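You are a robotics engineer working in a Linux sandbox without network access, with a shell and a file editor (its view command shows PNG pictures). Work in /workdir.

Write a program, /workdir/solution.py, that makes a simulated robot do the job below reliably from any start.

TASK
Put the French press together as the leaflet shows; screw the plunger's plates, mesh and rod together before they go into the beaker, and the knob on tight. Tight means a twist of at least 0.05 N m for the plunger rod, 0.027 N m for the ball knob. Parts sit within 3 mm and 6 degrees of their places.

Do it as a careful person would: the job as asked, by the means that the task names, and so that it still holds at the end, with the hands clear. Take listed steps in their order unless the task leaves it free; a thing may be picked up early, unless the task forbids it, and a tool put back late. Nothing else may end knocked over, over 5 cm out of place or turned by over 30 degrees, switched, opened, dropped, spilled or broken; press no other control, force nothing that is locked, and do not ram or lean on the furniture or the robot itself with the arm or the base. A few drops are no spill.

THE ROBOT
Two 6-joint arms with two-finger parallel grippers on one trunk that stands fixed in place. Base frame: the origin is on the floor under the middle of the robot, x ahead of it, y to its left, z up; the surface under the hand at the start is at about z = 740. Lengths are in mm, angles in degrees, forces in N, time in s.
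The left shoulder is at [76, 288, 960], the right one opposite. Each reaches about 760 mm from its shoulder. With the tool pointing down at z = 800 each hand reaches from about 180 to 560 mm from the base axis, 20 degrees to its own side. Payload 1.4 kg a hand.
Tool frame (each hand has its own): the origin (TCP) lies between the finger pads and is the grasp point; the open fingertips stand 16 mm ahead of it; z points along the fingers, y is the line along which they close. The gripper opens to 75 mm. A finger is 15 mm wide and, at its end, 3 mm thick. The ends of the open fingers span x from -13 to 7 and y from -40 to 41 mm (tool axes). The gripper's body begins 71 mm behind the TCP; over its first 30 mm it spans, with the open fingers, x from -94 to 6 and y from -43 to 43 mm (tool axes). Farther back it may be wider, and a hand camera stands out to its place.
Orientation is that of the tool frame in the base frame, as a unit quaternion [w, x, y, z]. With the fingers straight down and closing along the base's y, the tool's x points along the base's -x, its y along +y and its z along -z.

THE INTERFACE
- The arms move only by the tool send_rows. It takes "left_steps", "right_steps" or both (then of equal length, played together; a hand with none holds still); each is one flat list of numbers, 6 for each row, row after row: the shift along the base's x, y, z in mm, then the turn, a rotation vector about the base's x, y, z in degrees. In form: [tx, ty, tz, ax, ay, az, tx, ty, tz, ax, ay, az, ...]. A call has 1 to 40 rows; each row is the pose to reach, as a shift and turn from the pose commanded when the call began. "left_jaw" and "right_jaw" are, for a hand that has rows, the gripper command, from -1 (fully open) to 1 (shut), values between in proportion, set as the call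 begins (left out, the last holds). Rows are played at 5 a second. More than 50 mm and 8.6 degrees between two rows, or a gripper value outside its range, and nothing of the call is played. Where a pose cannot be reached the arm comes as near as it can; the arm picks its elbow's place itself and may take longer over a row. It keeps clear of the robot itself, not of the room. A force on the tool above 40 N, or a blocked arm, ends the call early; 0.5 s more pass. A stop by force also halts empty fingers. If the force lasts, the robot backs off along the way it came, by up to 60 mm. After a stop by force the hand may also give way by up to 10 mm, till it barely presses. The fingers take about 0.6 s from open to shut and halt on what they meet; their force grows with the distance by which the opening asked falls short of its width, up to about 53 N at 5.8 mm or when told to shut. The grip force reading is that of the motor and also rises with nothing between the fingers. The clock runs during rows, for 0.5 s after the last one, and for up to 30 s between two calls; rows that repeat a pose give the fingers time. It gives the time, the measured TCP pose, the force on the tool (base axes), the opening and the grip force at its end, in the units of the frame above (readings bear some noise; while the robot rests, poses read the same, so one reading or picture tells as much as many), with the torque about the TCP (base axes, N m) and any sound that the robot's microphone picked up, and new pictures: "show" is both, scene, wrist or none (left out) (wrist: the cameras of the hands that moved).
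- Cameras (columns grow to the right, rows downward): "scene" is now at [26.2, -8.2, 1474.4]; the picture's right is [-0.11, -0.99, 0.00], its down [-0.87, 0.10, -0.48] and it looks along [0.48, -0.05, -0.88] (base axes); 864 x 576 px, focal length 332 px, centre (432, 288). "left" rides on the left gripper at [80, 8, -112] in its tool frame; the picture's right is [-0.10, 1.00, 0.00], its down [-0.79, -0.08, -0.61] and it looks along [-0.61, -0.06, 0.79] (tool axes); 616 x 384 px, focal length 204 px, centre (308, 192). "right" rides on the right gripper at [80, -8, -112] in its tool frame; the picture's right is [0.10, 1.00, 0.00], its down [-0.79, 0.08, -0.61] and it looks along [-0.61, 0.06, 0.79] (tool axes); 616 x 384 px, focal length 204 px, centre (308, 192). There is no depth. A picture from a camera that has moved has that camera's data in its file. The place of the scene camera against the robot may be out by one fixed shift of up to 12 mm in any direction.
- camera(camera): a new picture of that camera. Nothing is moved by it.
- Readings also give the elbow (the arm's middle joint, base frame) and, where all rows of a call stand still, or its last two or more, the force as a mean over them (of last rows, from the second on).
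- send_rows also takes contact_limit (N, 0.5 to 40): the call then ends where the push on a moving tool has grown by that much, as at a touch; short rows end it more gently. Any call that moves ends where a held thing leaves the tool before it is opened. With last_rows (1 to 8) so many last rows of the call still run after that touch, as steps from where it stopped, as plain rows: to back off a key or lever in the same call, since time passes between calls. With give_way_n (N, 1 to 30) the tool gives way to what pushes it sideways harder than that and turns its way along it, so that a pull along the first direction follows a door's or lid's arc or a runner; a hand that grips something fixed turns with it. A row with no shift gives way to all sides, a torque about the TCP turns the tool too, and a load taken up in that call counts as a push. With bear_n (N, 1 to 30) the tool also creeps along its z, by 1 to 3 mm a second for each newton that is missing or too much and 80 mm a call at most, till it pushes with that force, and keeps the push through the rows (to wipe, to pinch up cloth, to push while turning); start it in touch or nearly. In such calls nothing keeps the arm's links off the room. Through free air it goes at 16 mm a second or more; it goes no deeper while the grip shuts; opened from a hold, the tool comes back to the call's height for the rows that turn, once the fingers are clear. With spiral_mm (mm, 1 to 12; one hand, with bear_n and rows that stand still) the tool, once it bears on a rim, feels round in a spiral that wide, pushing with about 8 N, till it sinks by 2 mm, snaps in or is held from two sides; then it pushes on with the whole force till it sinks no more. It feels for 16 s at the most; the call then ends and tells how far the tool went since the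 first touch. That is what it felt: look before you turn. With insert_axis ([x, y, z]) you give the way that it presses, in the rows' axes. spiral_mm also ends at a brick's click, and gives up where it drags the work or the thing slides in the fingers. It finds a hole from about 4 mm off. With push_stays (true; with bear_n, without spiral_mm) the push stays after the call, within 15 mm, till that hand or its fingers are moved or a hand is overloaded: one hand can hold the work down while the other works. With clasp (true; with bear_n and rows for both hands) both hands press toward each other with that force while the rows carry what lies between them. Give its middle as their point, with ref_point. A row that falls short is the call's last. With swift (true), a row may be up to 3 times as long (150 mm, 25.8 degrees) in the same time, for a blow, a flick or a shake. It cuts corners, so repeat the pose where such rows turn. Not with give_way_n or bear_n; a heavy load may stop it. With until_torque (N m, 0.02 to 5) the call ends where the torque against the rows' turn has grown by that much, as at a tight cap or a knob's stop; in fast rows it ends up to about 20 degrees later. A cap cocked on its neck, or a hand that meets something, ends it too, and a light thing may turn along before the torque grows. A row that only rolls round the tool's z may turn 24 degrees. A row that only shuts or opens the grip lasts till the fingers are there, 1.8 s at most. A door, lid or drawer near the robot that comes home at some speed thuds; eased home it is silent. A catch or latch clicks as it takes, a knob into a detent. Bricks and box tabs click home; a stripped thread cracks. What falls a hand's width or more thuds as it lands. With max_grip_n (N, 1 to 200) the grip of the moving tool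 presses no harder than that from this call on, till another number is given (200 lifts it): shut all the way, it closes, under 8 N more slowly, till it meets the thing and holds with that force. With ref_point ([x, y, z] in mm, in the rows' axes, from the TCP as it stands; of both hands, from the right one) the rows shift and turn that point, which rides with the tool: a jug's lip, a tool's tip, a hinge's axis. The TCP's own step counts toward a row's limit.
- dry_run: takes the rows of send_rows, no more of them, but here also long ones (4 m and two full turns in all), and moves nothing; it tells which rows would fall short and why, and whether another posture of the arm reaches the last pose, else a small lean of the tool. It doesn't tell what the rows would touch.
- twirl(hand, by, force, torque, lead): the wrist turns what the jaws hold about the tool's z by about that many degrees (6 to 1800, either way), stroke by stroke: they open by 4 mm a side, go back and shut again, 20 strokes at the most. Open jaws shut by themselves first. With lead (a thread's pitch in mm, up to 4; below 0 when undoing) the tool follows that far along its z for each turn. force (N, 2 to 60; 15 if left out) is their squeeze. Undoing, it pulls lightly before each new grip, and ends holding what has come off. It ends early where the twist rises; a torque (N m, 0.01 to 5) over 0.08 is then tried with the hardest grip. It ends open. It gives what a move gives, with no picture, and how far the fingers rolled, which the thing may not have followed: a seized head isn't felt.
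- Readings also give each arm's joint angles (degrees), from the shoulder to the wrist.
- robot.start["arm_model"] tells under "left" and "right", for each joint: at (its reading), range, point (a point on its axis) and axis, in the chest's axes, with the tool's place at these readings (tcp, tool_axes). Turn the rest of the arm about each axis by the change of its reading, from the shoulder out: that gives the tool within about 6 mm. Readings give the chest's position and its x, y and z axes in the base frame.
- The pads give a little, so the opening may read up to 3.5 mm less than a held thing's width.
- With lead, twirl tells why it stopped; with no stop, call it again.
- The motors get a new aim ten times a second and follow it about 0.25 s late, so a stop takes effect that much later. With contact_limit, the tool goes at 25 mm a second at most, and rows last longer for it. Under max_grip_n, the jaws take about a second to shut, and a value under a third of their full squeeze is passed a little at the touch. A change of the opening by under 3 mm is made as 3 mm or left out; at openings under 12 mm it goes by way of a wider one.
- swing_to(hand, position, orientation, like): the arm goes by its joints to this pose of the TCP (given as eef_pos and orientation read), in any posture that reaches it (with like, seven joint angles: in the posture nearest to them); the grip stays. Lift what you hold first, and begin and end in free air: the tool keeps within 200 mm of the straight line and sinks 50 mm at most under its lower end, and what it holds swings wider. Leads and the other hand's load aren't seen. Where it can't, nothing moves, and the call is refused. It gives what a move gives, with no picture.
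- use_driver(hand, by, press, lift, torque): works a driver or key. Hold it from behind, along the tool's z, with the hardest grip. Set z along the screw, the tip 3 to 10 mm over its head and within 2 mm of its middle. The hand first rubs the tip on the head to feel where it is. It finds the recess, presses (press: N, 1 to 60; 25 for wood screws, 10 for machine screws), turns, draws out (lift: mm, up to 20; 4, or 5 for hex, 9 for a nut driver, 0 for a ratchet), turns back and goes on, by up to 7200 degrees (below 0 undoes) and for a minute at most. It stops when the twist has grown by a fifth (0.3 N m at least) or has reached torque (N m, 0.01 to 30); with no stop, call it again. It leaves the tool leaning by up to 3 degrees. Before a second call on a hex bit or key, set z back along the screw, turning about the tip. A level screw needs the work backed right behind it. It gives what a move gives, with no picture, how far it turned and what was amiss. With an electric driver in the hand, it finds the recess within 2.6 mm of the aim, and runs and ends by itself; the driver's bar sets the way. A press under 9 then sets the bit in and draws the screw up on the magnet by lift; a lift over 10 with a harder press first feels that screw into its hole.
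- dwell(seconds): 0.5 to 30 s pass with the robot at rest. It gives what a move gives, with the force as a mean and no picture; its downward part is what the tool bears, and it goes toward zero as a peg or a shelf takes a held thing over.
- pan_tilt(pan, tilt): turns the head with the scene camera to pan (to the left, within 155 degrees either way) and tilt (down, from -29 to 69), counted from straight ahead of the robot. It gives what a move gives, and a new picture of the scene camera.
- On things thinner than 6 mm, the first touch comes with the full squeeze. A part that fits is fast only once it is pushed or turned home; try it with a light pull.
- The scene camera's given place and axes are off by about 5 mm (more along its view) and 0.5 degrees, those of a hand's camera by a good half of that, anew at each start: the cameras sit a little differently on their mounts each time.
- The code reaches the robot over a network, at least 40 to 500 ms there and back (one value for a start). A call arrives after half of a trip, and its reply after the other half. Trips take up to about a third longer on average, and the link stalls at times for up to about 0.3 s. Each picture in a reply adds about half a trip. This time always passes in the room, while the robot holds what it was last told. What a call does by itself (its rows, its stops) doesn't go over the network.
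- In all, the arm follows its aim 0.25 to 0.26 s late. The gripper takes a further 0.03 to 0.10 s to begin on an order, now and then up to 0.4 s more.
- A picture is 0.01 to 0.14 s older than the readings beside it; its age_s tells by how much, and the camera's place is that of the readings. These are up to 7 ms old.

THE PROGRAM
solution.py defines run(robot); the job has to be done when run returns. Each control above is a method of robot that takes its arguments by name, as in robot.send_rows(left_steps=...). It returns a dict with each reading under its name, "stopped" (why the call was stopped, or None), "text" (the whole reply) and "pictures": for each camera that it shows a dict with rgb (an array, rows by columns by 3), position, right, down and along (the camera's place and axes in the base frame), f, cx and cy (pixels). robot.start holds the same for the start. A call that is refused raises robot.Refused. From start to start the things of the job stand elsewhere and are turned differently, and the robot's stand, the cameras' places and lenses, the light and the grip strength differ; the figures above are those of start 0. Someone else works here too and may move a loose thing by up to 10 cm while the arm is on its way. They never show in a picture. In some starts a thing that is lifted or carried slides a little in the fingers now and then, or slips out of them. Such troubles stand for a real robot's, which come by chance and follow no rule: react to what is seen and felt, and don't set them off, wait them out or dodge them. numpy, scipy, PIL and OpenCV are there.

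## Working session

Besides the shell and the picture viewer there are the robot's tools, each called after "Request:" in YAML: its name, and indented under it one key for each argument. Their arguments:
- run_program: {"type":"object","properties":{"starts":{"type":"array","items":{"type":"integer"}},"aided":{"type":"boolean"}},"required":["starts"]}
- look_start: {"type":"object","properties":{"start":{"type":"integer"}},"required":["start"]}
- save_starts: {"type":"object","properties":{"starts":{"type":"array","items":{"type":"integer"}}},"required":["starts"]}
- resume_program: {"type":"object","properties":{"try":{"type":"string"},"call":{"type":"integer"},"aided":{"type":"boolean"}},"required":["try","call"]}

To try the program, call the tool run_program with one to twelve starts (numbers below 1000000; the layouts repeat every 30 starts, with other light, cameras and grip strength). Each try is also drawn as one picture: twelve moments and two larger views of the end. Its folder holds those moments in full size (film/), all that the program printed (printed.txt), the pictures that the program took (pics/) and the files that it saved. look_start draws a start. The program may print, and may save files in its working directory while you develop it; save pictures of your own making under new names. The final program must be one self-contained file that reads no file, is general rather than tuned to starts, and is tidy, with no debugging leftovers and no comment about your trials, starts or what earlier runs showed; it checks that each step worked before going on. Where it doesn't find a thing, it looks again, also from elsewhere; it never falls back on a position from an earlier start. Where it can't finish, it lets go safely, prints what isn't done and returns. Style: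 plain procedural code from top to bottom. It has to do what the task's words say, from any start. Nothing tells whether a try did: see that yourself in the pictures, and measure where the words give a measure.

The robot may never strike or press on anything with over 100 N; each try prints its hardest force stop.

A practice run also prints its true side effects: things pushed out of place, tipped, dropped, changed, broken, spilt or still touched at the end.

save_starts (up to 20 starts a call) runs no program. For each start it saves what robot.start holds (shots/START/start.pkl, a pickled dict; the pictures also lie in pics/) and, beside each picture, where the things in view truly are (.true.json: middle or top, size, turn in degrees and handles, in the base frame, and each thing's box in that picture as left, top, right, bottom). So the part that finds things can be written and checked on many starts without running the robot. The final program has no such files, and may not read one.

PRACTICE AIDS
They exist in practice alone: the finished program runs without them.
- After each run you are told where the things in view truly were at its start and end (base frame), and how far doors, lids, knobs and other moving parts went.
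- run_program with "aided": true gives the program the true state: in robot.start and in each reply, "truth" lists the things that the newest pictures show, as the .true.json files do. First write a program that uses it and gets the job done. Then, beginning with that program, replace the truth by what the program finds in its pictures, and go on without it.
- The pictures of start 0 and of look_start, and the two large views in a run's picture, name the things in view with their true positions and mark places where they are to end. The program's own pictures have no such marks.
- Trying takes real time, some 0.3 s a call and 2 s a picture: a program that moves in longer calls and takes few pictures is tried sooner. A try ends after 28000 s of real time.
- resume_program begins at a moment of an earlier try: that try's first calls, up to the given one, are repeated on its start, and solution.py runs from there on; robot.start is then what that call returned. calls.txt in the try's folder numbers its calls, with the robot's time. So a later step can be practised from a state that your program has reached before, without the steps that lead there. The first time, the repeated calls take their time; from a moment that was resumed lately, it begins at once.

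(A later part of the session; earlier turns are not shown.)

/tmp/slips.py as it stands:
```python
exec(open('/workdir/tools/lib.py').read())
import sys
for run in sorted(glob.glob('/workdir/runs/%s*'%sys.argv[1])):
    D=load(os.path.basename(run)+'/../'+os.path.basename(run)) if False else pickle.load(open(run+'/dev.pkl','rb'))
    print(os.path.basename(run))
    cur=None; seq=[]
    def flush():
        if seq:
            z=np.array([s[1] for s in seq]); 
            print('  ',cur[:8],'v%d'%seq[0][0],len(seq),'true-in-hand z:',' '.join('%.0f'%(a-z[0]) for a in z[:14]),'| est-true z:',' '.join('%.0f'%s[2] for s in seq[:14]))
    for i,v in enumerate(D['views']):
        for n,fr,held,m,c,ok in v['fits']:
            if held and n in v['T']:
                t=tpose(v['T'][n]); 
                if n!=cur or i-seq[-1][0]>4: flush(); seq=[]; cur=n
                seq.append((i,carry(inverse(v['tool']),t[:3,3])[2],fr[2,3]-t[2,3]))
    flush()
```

```bash
cd /workdir && cat src/80_job.py src/90_run.py
```

```text
# ---------------------------------------------------------------- the job

def new_job(robot):
    parts = [new_part("frame", FRAME, 0.28, 89, 5, 5.5, 200, aside=32.4), new_part("beaker", BEAKER, 0.25, 104, 4, 60, 25, slack=20),
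             new_part("bottom plate", PLATE, 0.52, 5, 10, 50, 30), new_part("mesh", MESH, 0.48, 1, 6.5, 51.5, 30, perch=12),
             new_part("spring plate", SPRING, 0.46, 3, 6, 52, 30, perch=12), new_part("rod", ROD_IN_SOCKET, 0.39, 125, 0, 6, 200, slack=30),
             new_part("collar", COLLAR, 0.28, 21, 10.5, 59.5, 25), new_part("lid", LID, 0.44, 12, 10.5, 59.5, 25),
             new_part("knob", KNOB, 0.38, 12.3, 6, 27.3, 200)]
    return dict(parts=parts, robot=robot, left=new_arm(robot, "left"), right=new_arm(robot, "right"), **{part["name"]: part for part in parts})


def survey(job):
    """Calibrate both arms and find the trays and all parts."""
    park(job["left"])
    park(job["right"])
    for pan, tilt in [(0, 55), (12, 48), (-12, 62), (0, 40)]:
        scene = job["scene"] = scene_view(job["robot"], pan, tilt)
        job["trays"] = [find_tray(scene, blue) for blue in (0, 1)]
        if all(tray is not None for tray in job["trays"]):
            break
    else:
        raise Mishap("the two trays are not to be seen")
    for side, names in [("left", ["bottom plate", "spring plate", "rod", "mesh"]), ("right", ["lid", "collar", "knob", "beaker"])]:
        arm = job[side]
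        job["trays"], views = calibrate(arm, job["trays"])
        centre = job["trays"][side == "left"][:3, 3]
        for name in names:
            if not find(job, job[name], views[:4], centre, 100):
                look_for(job, arm, job[name], centre, 130)
        if side == "left":
            park(arm)
    look_for(job, job["right"], job["frame"], (job["trays"][0] + job["trays"][1])[:3, 3] / 2, 140)
    job["place"] = work_place(job, job["frame"], [job["left"], job["right"]])
    for arm in (job["right"], job["left"]):
        for radius in (455, 300):
            touch_table(arm, free_places(job, 35, 30, 255), radius, job["place"], apart_from(job))
        fit_arm(arm, job["trays"])
        if arm is job["right"]:
            park(arm)


def free_places(job, from_edge, from_trays, from_robot):
    """The places on the table that keep these distances from its edge, from the trays and from the robot."""
    places, colours, seen = table_map(job["scene"], TABLE)
    _, labels = cv2.connectedComponents((~seen | (colours.mean(2) < 0.5)).astype(np.uint8))
    floor = np.isin(labels, labels[0][labels[0] > 0])
    free = 2 * cv2.distanceTransform(np.pad(~floor, 1).astype(np.uint8), cv2.DIST_L2, 5)[1:-1, 1:-1] > from_edge
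    for tray in job["trays"]:
        free &= np.linalg.norm(np.maximum(np.abs(carry(inverse(tray), places)[..., :2]) - 100, 0), axis=2) > from_trays
    return places[free & (places[..., 0] > from_robot)]


def work_place(job, part, arms):
    """The free place on the table for a part that is nearest to the shoulders of these arms."""
    places = free_places(job, 80, 58, 300)
    distances = np.max([np.linalg.norm((places - arm["shoulder"])[:, :2], axis=1) - 17 * arm["sign"] for arm in arms], axis=0)
    for other in apart_from(job, part):
        gaps = np.linalg.norm((places - spot(other, 0))[:, :2], axis=1) - other["shape"]["radius"]
        distances += 20 * np.maximum(95 - gaps, 0)
    return places[distances.argmin()]


def fetch_frame(job):
    """Stand the frame where both hands can work above it."""
    frame, place = job["frame"], job["place"]
    arm, other = sorted((job["left"], job["right"]), key=lambda arm: (arm["load"] is None, length(spot(frame, 0) - arm["shoulder"])))
    if arm["load"] is None and length((place - spot(frame, 0))[:2]) < 25:
        return
    clear_away(other)
    side = 1 if frame["pose"][:3, 0] @ level(bearing(arm, spot(frame, 0)) + 90) < 0 else -1
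    take(job, arm, frame, place + UP * 40, side)
    if not put_down(job, arm, place):
        look_for(job, arm, frame, place, 60)


def seat_beaker(job):
    arm, beaker, frame = job["right"], job["beaker"], job["frame"]
    clear_away(job["left"])
    take(job, arm, beaker, spot(frame, 115))
    yaw = bring(job, arm, 0, frame, 98, 10)
    thread_on(arm, 0, frame, 98, 5, 10, yaw, 5.5)
    set_home(arm, 0, frame, 10, 12)
    leave_in(arm, frame, 10, 50)
    frame["shape"] = FRAME_WITH_BEAKER


def stack_disc(job, disc, guide, mouth, seat):
    """Put the mesh or the spring plate on the bottom plate's stud, which ends mouth above the foot of guide."""
    arm = job["left"]
    clear_away(job["right"])
    take(job, arm, disc, spot(guide, mouth + 25))
    yaw = bring(job, arm, 0, guide, mouth, seat)
    thread_on(arm, 0, guide, mouth, 5.5, 9.5, yaw, 3)
    leave_on(arm, guide, seat, 50)


def stack_mesh(job):
    stack_disc(job, job["mesh"], job["bottom plate"], 30, 10)


def stack_spring_plate(job):
    stack_disc(job, job["spring plate"], job["mesh"], 20, 2)


def set_rod(job):
    take(job, job["left"], job["rod"], spot(job["spring plate"], 60))
    stand_on_thread(job, job["left"], job["spring plate"], 18, 6)


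def screw_rod(job):
    """Run the rod down, then tighten it by its nut, with the hand leaning so that the shaft passes the palm."""
    arm, rod, spring = job["left"], job["rod"], job["spring plate"]
    by_nut = planned_hold(dict(rod, grip=25), -48)
    get_round(job, arm, rod)
    for turns in (6.4, 7.3, 8.4, 10):
        run_down(arm, rod, spring, 6, turns, 200, 3)
        by_shaft, yaws = wrist_sweep(arm, rod)
        yaw = bearing(arm, spot(rod, 0)) + 112
        wind_to(arm, rod, by_shaft, yaws[0], opening=44)
        see_standing(move(arm, holding(by_nut, yaw, spot(rod, 100)), look=True), spring, 16)
        see_standing(move(arm, holding(by_nut, yaw, spot(rod, 25)), step=10, look=True), spring, 8)
        tight = all([tighten(arm, rod, spring, by_nut, yaw, 14, force, torque) for force, torque in [(15, 0.09), (18, 0.12), (18, 0.13)]])
        move(arm, holding(by_nut, yaw, spot(rod, 100)), holding(by_shaft, yaws[0], spot(rod, 0)), step=12)
        if tight:
            wind_to(arm, rod, by_shaft, yaws[4])
            see_standing(raise_hand(arm, 55, look=True), spring, 16)
            rod.update(shape=PLUNGER, pose=spring["pose"] @ pose(UP * 6), grip=115)
            return
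    raise Mishap("the rod doesn't get tight")


def sink_plunger(job):
    arm, rod, frame = job["left"], job["rod"], job["frame"]
    take(job, arm, rod, spot(frame, 195))
    yaw = bring(job, arm, -18, frame, 135, 31)
    thread_on(arm, -18, frame, 135, 17, 24, yaw, 4.5)
    set_home(arm, -18, frame, 13, 10)
    leave_in(arm, frame, 31, 62)


def seat_collar(job):
    arm, collar, frame = job["right"], job["collar"], job["frame"]
    clear_away(job["left"])
    take(job, arm, collar, spot(frame, 200))
    yaw = bring(job, arm, 0, frame, 186, 118.5)
    move(arm, holding(collar["in_hand"], yaw, spot(frame, 145)), step=10)
    thread_on(arm, 0, frame, 135, 5, 10, yaw, 5.5)
    set_home(arm, 0, frame, 118.5, 4)
    leave_on(arm, frame, 118.5, 72)


def seat_lid(job):
    arm, lid, collar = job["right"], job["lid"], job["collar"]
    take(job, arm, lid, spot(collar, 82))
    yaw = bring(job, arm, 0, collar, 67.5, 18)
    thread_on(arm, 0, collar, 67.5, 6, 12, yaw, 4)
    set_home(arm, 0, collar, 18, 8)
    leave_on(arm, collar, 18, 62)


def set_knob(job):
    take(job, job["right"], job["knob"], spot(job["lid"], 64))
    stand_on_thread(job, job["right"], job["lid"], 49.5, 3.5)


def screw_knob(job):
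    arm, knob, lid = job["right"], job["knob"], job["lid"]
    get_round(job, arm, knob)
    for turns in (6.9, 8, 9, 10):
        run_down(arm, knob, lid, 40, turns, 15, 5)
        hold, yaws = wrist_sweep(arm, knob)
        tight = [tighten(arm, knob, lid, hold, yaws[4] + 14, knob["width"], force, torque) for force, torque in [(15, 0.09), (20, 0.1), (20, 0.04)]]
        if tight[-1]:
            view = raise_hand(arm, 35, look=True)
            if see_standing(view, lid, 8) and sits(view, knob, lid, 40):
                return
            raise Mishap("the knob doesn't sit on the rod")
    raise Mishap("the knob doesn't get tight")


STEPS = [(survey, "finding the parts"), (fetch_frame, "standing the frame within reach"), (seat_beaker, "the beaker in the frame"),
         (stack_mesh, "the mesh on the bottom plate"), (stack_spring_plate, "the spring plate on the mesh"),
         (set_rod, "the rod on the stud"), (screw_rod, "screwing the rod tight"), (sink_plunger, "the plunger in the beaker"),
         (seat_collar, "the collar in the beaker"), (seat_lid, "the lid on the collar"), (set_knob, "the knob on the rod"),
         (screw_knob, "screwing the knob tight")]


def got_home(job, margin, arm, part, guide, seat, outlook):
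    """Look whether a part that has left the hand sits in its place, and note it if so."""
    if sits(travel(arm, outlook, apart_from(job, part), rest=2, look=True), part, guide, seat, margin):
        join(part, guide, seat)
    return part["stack"] is guide["stack"]


def recover(job):
    """After a mishap: take the hands back out of the work, and look for what has left them. Tells whether that is in its place."""
    for arm in (job["left"], job["right"]):
        load, errand = arm["load"], job["errand"]
        send(arm, [arm["aim"]] * 3)
        if load and grips(arm, load["width"]):
            while arm["way_back"]:
                move(arm, arm["way_back"].pop(), step=6)
            continue
        arm["load"], hand = None, tool_pose(arm)
        set_fingers(arm, 75)
        if errand and errand["arm"] is arm and got_home(job, 0.17 if load else 0, **errand):
            return True
        if load:
            put_at(load, pose([*carry(hand, load["in_hand"][:3, 3])[:2], TABLE + foot_height(load)]))
            look_for(job, arm, load, spot(load, 0), 115)
        clear_away(arm)
    return False


def finish(job):
    """Stand what the hands hold on the table, and take them clear."""
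    for arm in (job["left"], job["right"]):
        if arm["load"]:
            put_down(job, arm, work_place(job, arm["load"], [arm]))
        clear_away(arm)


def succeeds(job, action):
    try:
        return action(job) is not False
    except (Mishap, job["robot"].Refused) as trouble:
        print(trouble)
        return False


def run(robot):
    job = new_job(robot)
    for number, (step, _) in enumerate(STEPS):
        for _ in range(4):
            job["errand"] = None
            if succeeds(job, step) or succeeds(job, recover):
                break
        else:
            succeeds(job, finish)
            print("Not done:", "; ".join(words for _, words in STEPS[number:]))
            return
    succeeds(job, finish)
    print("The French press is together.")
```

```bash
cd /workdir && rm -rf /tmp/src_wip && cp -r src /tmp/src_wip && cp /tmp/src_039/65_finding.py src/65_finding.py && python3 tools/build.py && python3 tools/names.py | grep -v unused; wc solution.py; head -20 solution.py; tail -5 solution.py; awk '{ if (length($0) > 140) print FILENAME": "FNR": "length($0) }' solution.py; cat tools/build.py
```

```text
 1514  9637 74908 solution.py
import cv2
import numpy as np
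from scipy.ndimage import maximum_filter1d
from scipy.optimize import least_squares
from scipy.spatial.transform import Rotation

UP = np.array([0.0, 0.0, 1.0])
TABLE = 740.0


class Mishap(Exception):
    """Something went wrong in a step."""


# ---------------------------------------------------------------- poses (4 x 4, mm and degrees)

def rotation(turn):
    return cv2.Rodrigues(np.radians(np.asarray(turn, float)))[0]


            succeeds(job, finish)
            print("Not done:", "; ".join(words for _, words in STEPS[number:]))
            return
    succeeds(job, finish)
    print("The French press is together.")
solution.py: 116: 142
solution.py: 636: 142
solution.py: 867: 143
solution.py: 876: 146
solution.py: 1153: 141
solution.py: 1280: 143
solution.py: 1443: 148
import glob,sys
s=''.join(open(f).read() for f in sorted(glob.glob('/workdir/src/*.py')))
for f in sys.argv[1:]: s+='\n'+open(f).read()
open('/workdir/solution.py','w').write(s.rstrip('\n')+'\n')
compile(s,'solution.py','exec')
```

Request:
run_program:
  starts: [167,168,169,170,171,172,173,174,175,176,177,178]

```text
start 167: the program ran to its end; ended at 1249 s after 593 calls; force stops 0; side effects: none; picture: runs/040_start167/film.png
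truly, at the start (base frame, mm): copper frame middle [489.0, 40.0, 789.0], turned -93.0 degrees; glass beaker middle [525.0, -308.0, 806.0], turned -99.0 degrees; bottom plate middle [353.0, 288.0, 759.0], turned -88.0 degrees; mesh disc middle [443.0, 291.0, 757.0], turned -88.0 degrees; spring plate middle [445.0, 201.0, 759.0], turned -88.0 degrees; strainer collar middle [541.0, -213.0, 756.0], turned -99.0 degrees; copper lid middle [430.0, -292.0, 757.0], turned -99.0 degrees; plunger rod middle [355.0, 198.0, 821.0], turned -88.0 degrees; ball knob middle [446.0, -198.0, 757.0], turned -99.0 degrees; blue tray middle [399.0, 244.0, 752.0], turned -88.0 degrees; teal tray middle [486.0, -253.0, 747.0], turned -99.0 degrees
truly, at the end (base frame, mm): copper frame middle [292.0, -37.0, 789.0], turned -122.0 degrees; glass beaker middle [303.0, -20.0, 812.0], turned -54.0 degrees; mesh disc middle [302.0, -21.0, 765.0], turned -172.0 degrees; spring plate middle [303.0, -21.0, 769.0], turned -116.0 degrees; strainer collar middle [303.0, -21.0, 871.0], turned -65.0 degrees; copper lid middle [302.0, -20.0, 890.0], turned -51.0 degrees; plunger rod middle [303.0, -21.0, 849.0], turned -163.0 degrees; ball knob middle [303.0, -21.0, 930.0], turned -158.0 degrees; red napkin middle [411.0, -576.0, 756.0], its own corners [[376.0, -549.0, 741.0], [423.0, -497.0, 752.0], [509.0, -545.0, 766.0], [349.0, -672.0, 741.0]], 32% lying open; blue tray middle [398.0, 244.0, 752.0], turned -89.0 degrees; teal tray middle [486.0, -253.0, 747.0], turned -99.0 degrees
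The French press is together.

start 168: the program ran to its end; ended at 1406 s after 746 calls; force stops 0; side effects: none; picture: runs/040_start168/film.png
truly, at the start (base frame, mm): copper frame middle [521.0, -35.0, 789.0], turned -149.0 degrees; glass beaker middle [490.0, -360.0, 806.0], turned -97.0 degrees; bottom plate middle [405.0, 240.0, 759.0], turned -90.0 degrees; mesh disc middle [495.0, 240.0, 757.0], turned -90.0 degrees; spring plate middle [495.0, 150.0, 759.0], turned -90.0 degrees; strainer collar middle [502.0, -265.0, 756.0], turned -97.0 degrees; copper lid middle [395.0, -349.0, 757.0], turned -97.0 degrees; plunger rod middle [405.0, 150.0, 821.0], turned -90.0 degrees; ball knob middle [406.0, -254.0, 757.0], turned -97.0 degrees; teal tray middle [448.0, -307.0, 747.0], turned -97.0 degrees; blue tray middle [450.0, 195.0, 752.0], turned -90.0 degrees
truly, at the end (base frame, mm): copper frame middle [291.0, -40.0, 789.0], turned -138.0 degrees; glass beaker middle [306.0, -26.0, 812.0], turned -41.0 degrees; mesh disc middle [305.0, -26.0, 765.0], turned -114.0 degrees; spring plate middle [305.0, -27.0, 769.0], turned -45.0 degrees; strainer collar middle [305.0, -26.0, 871.0], turned -45.0 degrees; copper lid middle [305.0, -27.0, 890.0], turned -13.0 degrees; plunger rod middle [305.0, -27.0, 849.0], turned -104.0 degrees; ball knob middle [305.0, -27.0, 930.0], turned -148.0 degrees; red napkin middle [411.0, -626.0, 756.0], its own corners [[376.0, -599.0, 741.0], [423.0, -547.0, 752.0], [509.0, -595.0, 766.0], [349.0, -722.0, 741.0]], 32% lying open; teal tray middle [448.0, -307.0, 747.0], turned -97.0 degrees; blue tray middle [450.0, 195.0, 752.0], turned -90.0 degrees
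The French press is together.

start 169: the program ran to its end; ended at 1327 s after 720 calls; force stops 0; side effects: none; picture: runs/040_start169/film.png
truly, at the start (base frame, mm): copper frame middle [510.0, -84.0, 789.0], turned -75.0 degrees; glass beaker middle [575.0, -362.0, 806.0], turned -97.0 degrees; bottom plate middle [455.0, 240.0, 759.0], turned -90.0 degrees; mesh disc middle [545.0, 240.0, 757.0], turned -90.0 degrees; spring plate middle [545.0, 150.0, 759.0], turned -90.0 degrees; strainer collar middle [587.0, -266.0, 756.0], turned -97.0 degrees; copper lid middle [480.0, -350.0, 757.0], turned -97.0 degrees; plunger rod middle [455.0, 150.0, 821.0], turned -90.0 degrees; ball knob middle [492.0, -254.0, 757.0], turned -97.0 degrees; red napkin middle [461.0, -626.0, 756.0], its own corners [[426.0, -599.0, 741.0], [473.0, -547.0, 752.0], [559.0, -594.0, 766.0], [399.0, -721.0, 741.0]], 32% lying open; blue tray middle [500.0, 195.0, 752.0], turned -90.0 degrees; teal tray middle [533.0, -308.0, 747.0], turned -97.0 degrees
truly, at the end (base frame, mm): copper frame middle [346.0, -49.0, 789.0], turned -57.0 degrees; glass beaker middle [333.0, -31.0, 812.0], turned -51.0 degrees; mesh disc middle [332.0, -31.0, 765.0], turned -102.0 degrees; spring plate middle [332.0, -32.0, 769.0], turned -48.0 degrees; strainer collar middle [333.0, -31.0, 871.0], turned -45.0 degrees; copper lid middle [332.0, -31.0, 890.0], turned -20.0 degrees; plunger rod middle [333.0, -32.0, 849.0], turned -115.0 degrees; ball knob middle [333.0, -32.0, 930.0], turned -151.0 degrees; red napkin middle [461.0, -626.0, 756.0], its own corners [[426.0, -599.0, 741.0], [473.0, -547.0, 752.0], [559.0, -594.0, 766.0], [399.0, -721.0, 741.0]], 32%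 lying open; teal tray middle [533.0, -308.0, 747.0], turned -97.0 degrees; blue tray middle [499.0, 196.0, 752.0], turned -90.0 degrees
The French press is together.

start 170: the program ran to its end; ended at 1382 s after 660 calls; force stops 0; side effects: none; picture: runs/040_start170/film.png
truly, at the start (base frame, mm): copper frame middle [529.0, -41.0, 789.0], turned 22.0 degrees; glass beaker middle [512.0, -311.0, 806.0], turned -98.0 degrees; bottom plate middle [416.0, 292.0, 759.0], turned -92.0 degrees; mesh disc middle [506.0, 288.0, 757.0], turned -92.0 degrees; spring plate middle [502.0, 198.0, 759.0], turned -92.0 degrees; strainer collar middle [525.0, -216.0, 756.0], turned -98.0 degrees; copper lid middle [417.0, -299.0, 757.0], turned -98.0 degrees; plunger rod middle [412.0, 202.0, 821.0], turned -92.0 degrees; ball knob middle [430.0, -203.0, 757.0], turned -98.0 degrees; red napkin middle [411.0, -576.0, 756.0], its own corners [[376.0, -549.0, 741.0], [423.0, -497.0, 752.0], [509.0, -544.0, 766.0], [349.0, -671.0, 741.0]], 32% lying open; blue tray middle [459.0, 245.0, 752.0], turned -92.0 degrees; teal tray middle [471.0, -257.0, 747.0], turned -98.0 degrees
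truly, at the end (base frame, mm): copper frame middle [313.0, -9.0, 789.0], turned 35.0 degrees; glass beaker middle [295.0, -21.0, 812.0], turned -54.0 degrees; bottom plate middle [295.0, -22.0, 769.0], turned -125.0 degrees; mesh disc middle [294.0, -22.0, 765.0], turned -64.0 degrees; spring plate middle [294.0, -22.0, 769.0], turned -68.0 degrees; strainer collar middle [294.0, -21.0, 871.0], turned -53.0 degrees; copper lid middle [295.0, -22.0, 890.0], turned -11.0 degrees; plunger rod middle [295.0, -22.0, 849.0], turned -132.0 degrees; ball knob middle [295.0, -22.0, 930.0], turned -157.0 degrees; red napkin middle [411.0, -576.0, 756.0], its own corners [[376.0, -549.0, 741.0], [423.0, -497.0, 752.0], [509.0, -544.0, 766.0], [349.0, -671.0, 741.0]], 32% lying open; teal tray middle [471.0, -257.0, 747.0], turned -98.0 degrees; blue tray middle [458.0, 245.0, 752.0], turned -93.0 degrees
The French press is together.

start 171: the program ran to its end; ended at 1557 s after 714 calls; force stops 0; side effects: none; picture: runs/040_start171/film.png
truly, at the start (base frame, mm): copper frame middle [466.0, -28.0, 789.0], turned 41.0 degrees; glass beaker middle [444.0, -343.0, 806.0], turned -89.0 degrees; bottom plate middle [416.0, 237.0, 759.0], turned -88.0 degrees; mesh disc middle [506.0, 240.0, 757.0], turned -88.0 degrees; spring plate middle [509.0, 150.0, 759.0], turned -88.0 degrees; strainer collar middle [442.0, -247.0, 756.0], turned -89.0 degrees; copper lid middle [348.0, -345.0, 757.0], turned -89.0 degrees; plunger rod middle [419.0, 147.0, 821.0], turned -88.0 degrees; ball knob middle [346.0, -249.0, 757.0], turned -89.0 degrees; teal tray middle [395.0, -296.0, 747.0], turned -89.0 degrees; blue tray middle [463.0, 193.0,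 752.0], turned -88.0 degrees
truly, at the end (base frame, mm): copper frame middle [312.0, -5.0, 789.0], turned 61.0 degrees; glass beaker middle [301.0, -24.0, 812.0], turned -38.0 degrees; mesh disc middle [301.0, -25.0, 765.0], turned -100.0 degrees; spring plate middle [301.0, -25.0, 769.0], turned -31.0 degrees; strainer collar middle [300.0, -24.0, 871.0], turned -53.0 degrees; copper lid middle [300.0, -25.0, 890.0], turned -37.0 degrees; plunger rod middle [300.0, -25.0, 849.0], turned -89.0 degrees; ball knob middle [300.0, -25.0, 930.0], turned -143.0 degrees; red napkin middle [411.0, -626.0, 756.0], its own corners [[376.0, -599.0, 741.0], [423.0, -547.0, 752.0], [509.0, -594.0, 766.0], [349.0, -721.0, 741.0]], 32% lying open; teal tray middle [395.0, -296.0, 747.0], turned -89.0 degrees; blue tray middle [464.0, 193.0, 752.0], turned -89.0 degrees
The French press is together.

start 172: the program ran to its end; ended at 1294 s after 603 calls; force stops 0; side effects: none; picture: runs/040_start172/film.png
truly, at the start (base frame, mm): copper frame middle [384.0, -141.0, 789.0], turned 159.0 degrees; glass beaker middle [426.0, -401.0, 806.0], turned -83.0 degrees; bottom plate middle [355.0, 190.0, 759.0], turned -90.0 degrees; mesh disc middle [445.0, 190.0, 757.0], turned -90.0 degrees; spring plate middle [445.0, 100.0, 759.0], turned -90.0 degrees; strainer collar middle [414.0, -305.0, 756.0], turned -83.0 degrees; copper lid middle [330.0, -412.0, 757.0], turned -83.0 degrees; plunger rod middle [355.0, 100.0, 821.0], turned -90.0 degrees; ball knob middle [319.0, -317.0, 757.0], turned -83.0 degrees; teal tray middle [372.0, -359.0, 747.0], turned -83.0 degrees; blue tray middle [400.0, 145.0, 752.0], turned -90.0 degrees
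truly, at the end (base frame, mm): copper frame middle [284.0, -23.0, 789.0], turned -176.0 degrees; glass beaker middle [305.0, -21.0, 812.0], turned -23.0 degrees; mesh disc middle [304.0, -22.0, 765.0], turned -72.0 degrees; spring plate middle [304.0, -22.0, 769.0], turned -105.0 degrees; strainer collar middle [305.0, -22.0, 871.0], turned -19.0 degrees; copper lid middle [304.0, -22.0, 890.0], turned 21.0 degrees; plunger rod middle [305.0, -22.0, 849.0], turned -148.0 degrees; ball knob middle [305.0, -22.0, 930.0], turned -122.0 degrees; teal tray middle [372.0, -359.0, 747.0], turned -83.0 degrees; red napkin middle [361.0, -676.0, 756.0], its own corners [[326.0, -649.0, 741.0], [373.0, -597.0, 752.0], [459.0, -645.0, 766.0], [299.0, -772.0, 741.0]], 32% lying open; blue tray middle [399.0, 145.0, 752.0], turned -90.0 degrees
The French press is together.

start 173: the program ran to its end; ended at 1368 s after 631 calls; force stops 0; side effects: none; picture: runs/040_start173/film.png
truly, at the start (base frame, mm): copper frame middle [469.0, -3.0, 789.0], turned 134.0 degrees; glass beaker middle [516.0, -351.0, 806.0], turned -92.0 degrees; bottom plate middle [405.0, 240.0, 759.0], turned -90.0 degrees; mesh disc middle [495.0, 240.0, 757.0], turned -90.0 degrees; spring plate middle [495.0, 150.0, 759.0], turned -90.0 degrees; strainer collar middle [520.0, -255.0, 756.0], turned -92.0 degrees; copper lid middle [421.0, -347.0, 757.0], turned -92.0 degrees; plunger rod middle [405.0, 150.0, 821.0], turned -90.0 degrees; ball knob middle [424.0, -251.0, 757.0], turned -92.0 degrees; teal tray middle [470.0, -301.0, 747.0], turned -92.0 degrees; blue tray middle [450.0, 195.0, 752.0], turned -90.0 degrees
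truly, at the end (base frame, mm): copper frame middle [292.0, -14.0, 789.0], turned 153.0 degrees; glass beaker middle [310.0, -24.0, 812.0], turned -45.0 degrees; bottom plate middle [310.0, -25.0, 769.0], turned -104.0 degrees; mesh disc middle [310.0, -26.0, 765.0], turned -105.0 degrees; spring plate middle [310.0, -26.0, 769.0], turned -50.0 degrees; strainer collar middle [309.0, -24.0, 871.0], turned -51.0 degrees; copper lid middle [310.0, -25.0, 890.0], turned -10.0 degrees; plunger rod middle [310.0, -25.0, 849.0], turned -111.0 degrees; ball knob middle [310.0, -25.0, 930.0], turned -148.0 degrees; red napkin middle [411.0, -626.0, 756.0], its own corners [[376.0, -599.0, 741.0], [423.0, -547.0, 752.0], [509.0, -595.0, 766.0], [349.0, -722.0, 741.0]], 32% lying open; teal tray middle [470.0, -301.0, 747.0], turned -92.0 degrees; blue tray middle [450.0, 195.0, 752.0], turned -90.0 degrees
The French press is together.

start 174: the program ran to its end; ended at 1128 s after 536 calls; force stops 0; side effects: none; picture: runs/040_start174/film.png
truly, at the start (base frame, mm): copper frame middle [474.0, 27.0, 789.0], turned -151.0 degrees; glass beaker middle [555.0, -303.0, 806.0], turned -86.0 degrees; bottom plate middle [455.0, 290.0, 759.0], turned -90.0 degrees; mesh disc middle [545.0, 290.0, 757.0], turned -90.0 degrees; spring plate middle [545.0, 200.0, 759.0], turned -90.0 degrees; strainer collar middle [548.0, -208.0, 756.0], turned -86.0 degrees; copper lid middle [459.0, -311.0, 757.0], turned -86.0 degrees; plunger rod middle [455.0, 200.0, 821.0], turned -90.0 degrees; ball knob middle [452.0, -215.0, 757.0], turned -86.0 degrees; red napkin middle [461.0, -576.0, 756.0], its own corners [[426.0, -549.0, 741.0], [473.0,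 -497.0, 752.0], [559.0, -544.0, 766.0], [399.0, -671.0, 741.0]], 32% lying open; blue tray middle [500.0, 245.0, 752.0], turned -90.0 degrees; teal tray middle [503.0, -259.0, 747.0], turned -86.0 degrees
truly, at the end (base frame, mm): copper frame middle [334.0, -27.0, 789.0], turned -168.0 degrees; glass beaker middle [355.0, -23.0, 812.0], turned -42.0 degrees; bottom plate middle [355.0, -22.0, 769.0], turned -7.0 degrees; mesh disc middle [355.0, -22.0, 765.0], turned -21.0 degrees; spring plate middle [355.0, -22.0, 769.0], turned 33.0 degrees; strainer collar middle [355.0, -22.0, 871.0], turned -55.0 degrees; copper lid middle [474.0, -206.0, 770.0], turned -29.0 degrees; plunger rod middle [355.0, -22.0, 849.0], turned -14.0 degrees; ball knob middle [451.0, -215.0, 757.0], turned -86.0 degrees; red napkin middle [461.0, -576.0, 756.0], its own corners [[426.0, -549.0, 741.0], [473.0, -497.0, 752.0], [559.0, -544.0, 766.0], [399.0, -671.0, 741.0]], 32% lying open; teal tray middle [503.0, -259.0, 747.0], turned -86.0 degrees; blue tray middle [499.0, 245.0, 752.0], turned -90.0 degrees
the right arm was stopped: stopped in row 9 (right hand): the held thing left the tool; the commanded pose is now the measured one
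the lid is not to be seen
the lid is not to be seen
the lid is not to be seen
the right hand can't get at [390.  13. 740.]
Not done: the lid on the collar; the knob on the rod; screwing the knob tight

start 175: the program ran to its end; ended at 1410 s after 680 calls; force stops 0; side effects: none; picture: runs/040_start175/film.png
truly, at the start (base frame, mm): copper frame middle [427.0, -74.0, 789.0], turned 151.0 degrees; glass beaker middle [462.0, -334.0, 806.0], turned -90.0 degrees; bottom plate middle [355.0, 240.0, 759.0], turned -90.0 degrees; mesh disc middle [445.0, 240.0, 757.0], turned -90.0 degrees; spring plate middle [445.0, 150.0, 759.0], turned -90.0 degrees; strainer collar middle [463.0, -238.0, 756.0], turned -90.0 degrees; copper lid middle [366.0, -334.0, 757.0], turned -90.0 degrees; plunger rod middle [355.0, 150.0, 821.0], turned -90.0 degrees; ball knob middle [367.0, -238.0, 757.0], turned -90.0 degrees; teal tray middle [415.0, -286.0, 747.0], turned -90.0 degrees; blue tray middle [400.0, 195.0, 752.0], turned -90.0 degrees; leaflet middle [646.0, -67.0, 873.0], turned -92.0 degrees
truly, at the end (base frame, mm): copper frame middle [281.0, -22.0, 789.0], turned 170.0 degrees; glass beaker middle [302.0, -27.0, 812.0], turned -48.0 degrees; bottom plate middle [301.0, -28.0, 769.0], turned -106.0 degrees; mesh disc middle [301.0, -28.0, 765.0], turned -103.0 degrees; spring plate middle [302.0, -28.0, 769.0], turned -50.0 degrees; strainer collar middle [301.0, -27.0, 871.0], turned -63.0 degrees; copper lid middle [301.0, -27.0, 890.0], turned -46.0 degrees; plunger rod middle [301.0, -28.0, 849.0], turned -115.0 degrees; ball knob middle [301.0, -28.0, 930.0], turned -156.0 degrees; red napkin middle [361.0, -626.0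, 756.0], its own corners [[326.0, -599.0, 741.0], [373.0, -547.0, 752.0], [459.0, -595.0, 766.0], [299.0, -722.0, 741.0]], 32% lying open; teal tray middle [415.0, -286.0, 747.0], turned -90.0 degrees; blue tray middle [399.0, 196.0, 752.0], turned -90.0 degrees
The French press is together.

start 176: the program ran to its end; ended at 1253 s after 612 calls; force stops 0; side effects: none; picture: runs/040_start176/film.png
truly, at the start (base frame, mm): copper frame middle [451.0, -78.0, 789.0], turned 68.0 degrees; glass beaker middle [498.0, -353.0, 806.0], turned -90.0 degrees; bottom plate middle [405.0, 240.0, 759.0], turned -90.0 degrees; mesh disc middle [495.0, 240.0, 757.0], turned -90.0 degrees; spring plate middle [495.0, 150.0, 759.0], turned -90.0 degrees; strainer collar middle [498.0, -257.0, 756.0], turned -90.0 degrees; copper lid middle [402.0, -353.0, 757.0], turned -90.0 degrees; plunger rod middle [405.0, 150.0, 821.0], turned -90.0 degrees; ball knob middle [402.0, -257.0, 757.0], turned -90.0 degrees; teal tray middle [450.0, -305.0, 747.0], turned -90.0 degrees; blue tray middle [450.0, 195.0, 752.0], turned -90.0 degrees
truly, at the end (base frame, mm): copper frame middle [309.0, -8.0, 789.0], turned 83.0 degrees; glass beaker middle [305.0, -29.0, 812.0], turned -40.0 degrees; bottom plate middle [305.0, -30.0, 769.0], turned -123.0 degrees; mesh disc middle [304.0, -30.0, 765.0], turned -125.0 degrees; spring plate middle [305.0, -31.0, 769.0], turned -70.0 degrees; strainer collar middle [305.0, -30.0, 871.0], turned -51.0 degrees; copper lid middle [304.0, -30.0, 890.0], turned -28.0 degrees; plunger rod middle [305.0, -30.0, 849.0], turned -131.0 degrees; ball knob middle [305.0, -30.0, 930.0], turned -136.0 degrees; red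 napkin middle [411.0, -626.0, 756.0], its own corners [[376.0, -599.0, 741.0], [423.0, -547.0, 752.0], [509.0, -594.0, 766.0], [349.0, -721.0, 741.0]], 32% lying open; teal tray middle [450.0, -305.0, 747.0], turned -90.0 degrees; blue tray middle [449.0, 196.0, 752.0], turned -90.0 degrees
The French press is together.

start 177: the program ran to its end; ended at 1439 s after 737 calls; force stops 0; side effects: none; picture: runs/040_start177/film.png
truly, at the start (base frame, mm): copper frame middle [531.0, 46.0, 789.0], turned 81.0 degrees; glass beaker middle [426.0, -315.0, 806.0], turned -114.0 degrees; bottom plate middle [405.0, 290.0, 759.0], turned -90.0 degrees; mesh disc middle [495.0, 290.0, 757.0], turned -90.0 degrees; spring plate middle [495.0, 200.0, 759.0], turned -90.0 degrees; strainer collar middle [465.0, -227.0, 756.0], turned -114.0 degrees; copper lid middle [338.0, -276.0, 757.0], turned -114.0 degrees; plunger rod middle [405.0, 200.0, 821.0], turned -90.0 degrees; ball knob middle [377.0, -188.0, 757.0], turned -114.0 degrees; teal tray middle [401.0, -251.0, 747.0], turned -114.0 degrees; blue tray middle [450.0, 245.0, 752.0], turned -90.0 degrees
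truly, at the end (base frame, mm): copper frame middle [313.0, 4.0, 789.0], turned 65.0 degrees; glass beaker middle [303.0, -15.0, 812.0], turned -67.0 degrees; bottom plate middle [303.0, -16.0, 769.0], turned -118.0 degrees; mesh disc middle [302.0, -16.0, 765.0], turned -133.0 degrees; spring plate middle [303.0, -16.0, 769.0], turned -79.0 degrees; strainer collar middle [303.0, -15.0, 871.0], turned -83.0 degrees; copper lid middle [303.0, -16.0, 890.0], turned -81.0 degrees; plunger rod middle [303.0, -16.0, 849.0], turned -126.0 degrees; ball knob middle [303.0, -16.0, 930.0], turned -178.0 degrees; red napkin middle [411.0, -576.0, 756.0], its own corners [[376.0, -549.0, 741.0], [423.0, -497.0, 752.0], [509.0, -544.0, 766.0], [349.0, -671.0, 741.0]], 32% lying open; teal tray middle [401.0, -251.0, 747.0], turned -114.0 degrees; blue tray middle [450.0, 245.0, 752.0], turned -90.0 degrees
The French press is together.

start 178: the program ran to its end; ended at 1318 s after 683 calls; force stops 0; side effects: none; picture: runs/040_start178/film.png
truly, at the start (base frame, mm): copper frame middle [578.0, -28.0, 789.0], turned -58.0 degrees; glass beaker middle [589.0, -285.0, 806.0], turned -86.0 degrees; bottom plate middle [473.0, 291.0, 759.0], turned -90.0 degrees; mesh disc middle [563.0, 290.0, 757.0], turned -90.0 degrees; spring plate middle [562.0, 200.0, 759.0], turned -90.0 degrees; strainer collar middle [583.0, -189.0, 756.0], turned -86.0 degrees; copper lid middle [493.0, -291.0, 757.0], turned -86.0 degrees; plunger rod middle [472.0, 201.0, 821.0], turned -90.0 degrees; ball knob middle [487.0, -195.0, 757.0], turned -86.0 degrees; blue tray middle [518.0, 245.0, 752.0], turned -90.0 degrees; red napkin middle [511.0, -576.0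, 756.0], its own corners [[476.0, -549.0, 741.0], [523.0, -497.0, 752.0], [609.0, -544.0, 766.0], [449.0, -671.0, 741.0]], 32% lying open; teal tray middle [538.0, -240.0, 747.0], turned -86.0 degrees
truly, at the end (base frame, mm): copper frame middle [390.0, -50.0, 789.0], turned -62.0 degrees; glass beaker middle [380.0, -31.0, 812.0], turned -53.0 degrees; mesh disc middle [379.0, -32.0, 765.0], turned -28.0 degrees; spring plate middle [379.0, -32.0, 769.0], turned -33.0 degrees; strainer collar middle [379.0, -31.0, 871.0], turned -62.0 degrees; copper lid middle [379.0, -30.0, 890.0], turned -56.0 degrees; plunger rod middle [380.0, -31.0, 849.0], turned -97.0 degrees; ball knob middle [380.0, -31.0, 930.0], turned -150.0 degrees; red napkin middle [511.0, -576.0, 756.0], its own corners [[476.0, -549.0, 741.0], [523.0, -497.0, 752.0], [609.0, -544.0, 766.0], [449.0, -671.0, 741.0]], 32% lying open; blue tray middle [518.0, 245.0, 752.0], turned -90.0 degrees; teal tray middle [538.0, -240.0, 747.0], turned -86.0 degrees
The French press is together.
```

```bash
cd /workdir; cp solution.py /tmp/solution_040.py; cat tools/slips.py; ls runs | wc -l; tail -25 runs/040_start174/calls.txt | cut -c1-220; ls runs/040_start174/pics | tail -30
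```

```text
# slips.py RUN : how the true place of each held part changes in the hand from view to view
exec(open('/workdir/tools/lib.py').read())
for run in sorted(glob.glob('/workdir/runs/%s*'%sys.argv[1])):
    try: D=pickle.load(open(run+'/dev.pkl','rb'))
    except: continue
    prev=None; out=[]
    for i,v in enumerate(D['views']):
        for n,fr,held,m,c,ok in v['fits'][:1]+v['fits'][1:]:
            if held and n in v['T']:
                t=v['T'][n]; p=carry(inverse(v['tool']),np.array(t['centre'][:3],float)); yaw=wrapped(t['yaw']-heading(np.cross(v['tool'][:3,1],UP)))
                if prev and prev[0]==n and 0<i-prev[1]<2:
                    far=length(v['tool'][:3,3]-prev[4])>60; d=v['tool'][:3,:3]@(p-prev[2])
                    if abs(d[2])>(4.5 if far else 2.8) or abs(wrapped(yaw-prev[3]))>5 or abs(t['tilt']-prev[5])>4: out.append(f"{n.split()[-1]} v{i}{'f' if far else ''} {np.round(d).astype(int)} y{wrapped(yaw-prev[3]):.0f} t{prev[5]}>{t['tilt']}")
                prev=(n,i,p,yaw,v['tool'][:3,3],t['tilt']); break
    print(os.path.basename(run),'; '.join(out[:7]))
187
512 1001.0 s send_rows
513 1002.6 s send_rows
514 1005.6 s send_rows
515 1008.3 s send_rows
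516 1011.0 s send_rows
517 1017.1 s send_rows
518 1026.4 s send_rows
519 1043.9 s send_rows
520 1067.3 s send_rows
521 1068.4 s send_rows
522 1069.6 s send_rows
523 1070.8 s send_rows
524 1073.0 s send_rows
525 1077.3 s send_rows
526 1078.9 s send_rows
527 1081.9 s send_rows
528 1084.6 s send_rows
529 1088.0 s send_rows
530 1094.8 s send_rows
531 1106.0 s send_rows
532 1121.5 s send_rows
533 1122.6 s send_rows
534 1123.8 s send_rows
535 1125.0 s send_rows
536 1128.2 s send_rows
555_right.json
555_right.png
556_right.json
556_right.png
563_right.json
563_right.png
565_right.json
565_right.png
566_right.json
566_right.png
567_right.json
567_right.png
568_right.json
568_right.png
569_right.json
569_right.png
570_right.json
570_right.png
577_right.json
577_right.png
579_right.json
579_right.png
580_right.json
580_right.png
581_right.json
581_right.png
582_right.json
582_right.png
583_right.json
583_right.png
```

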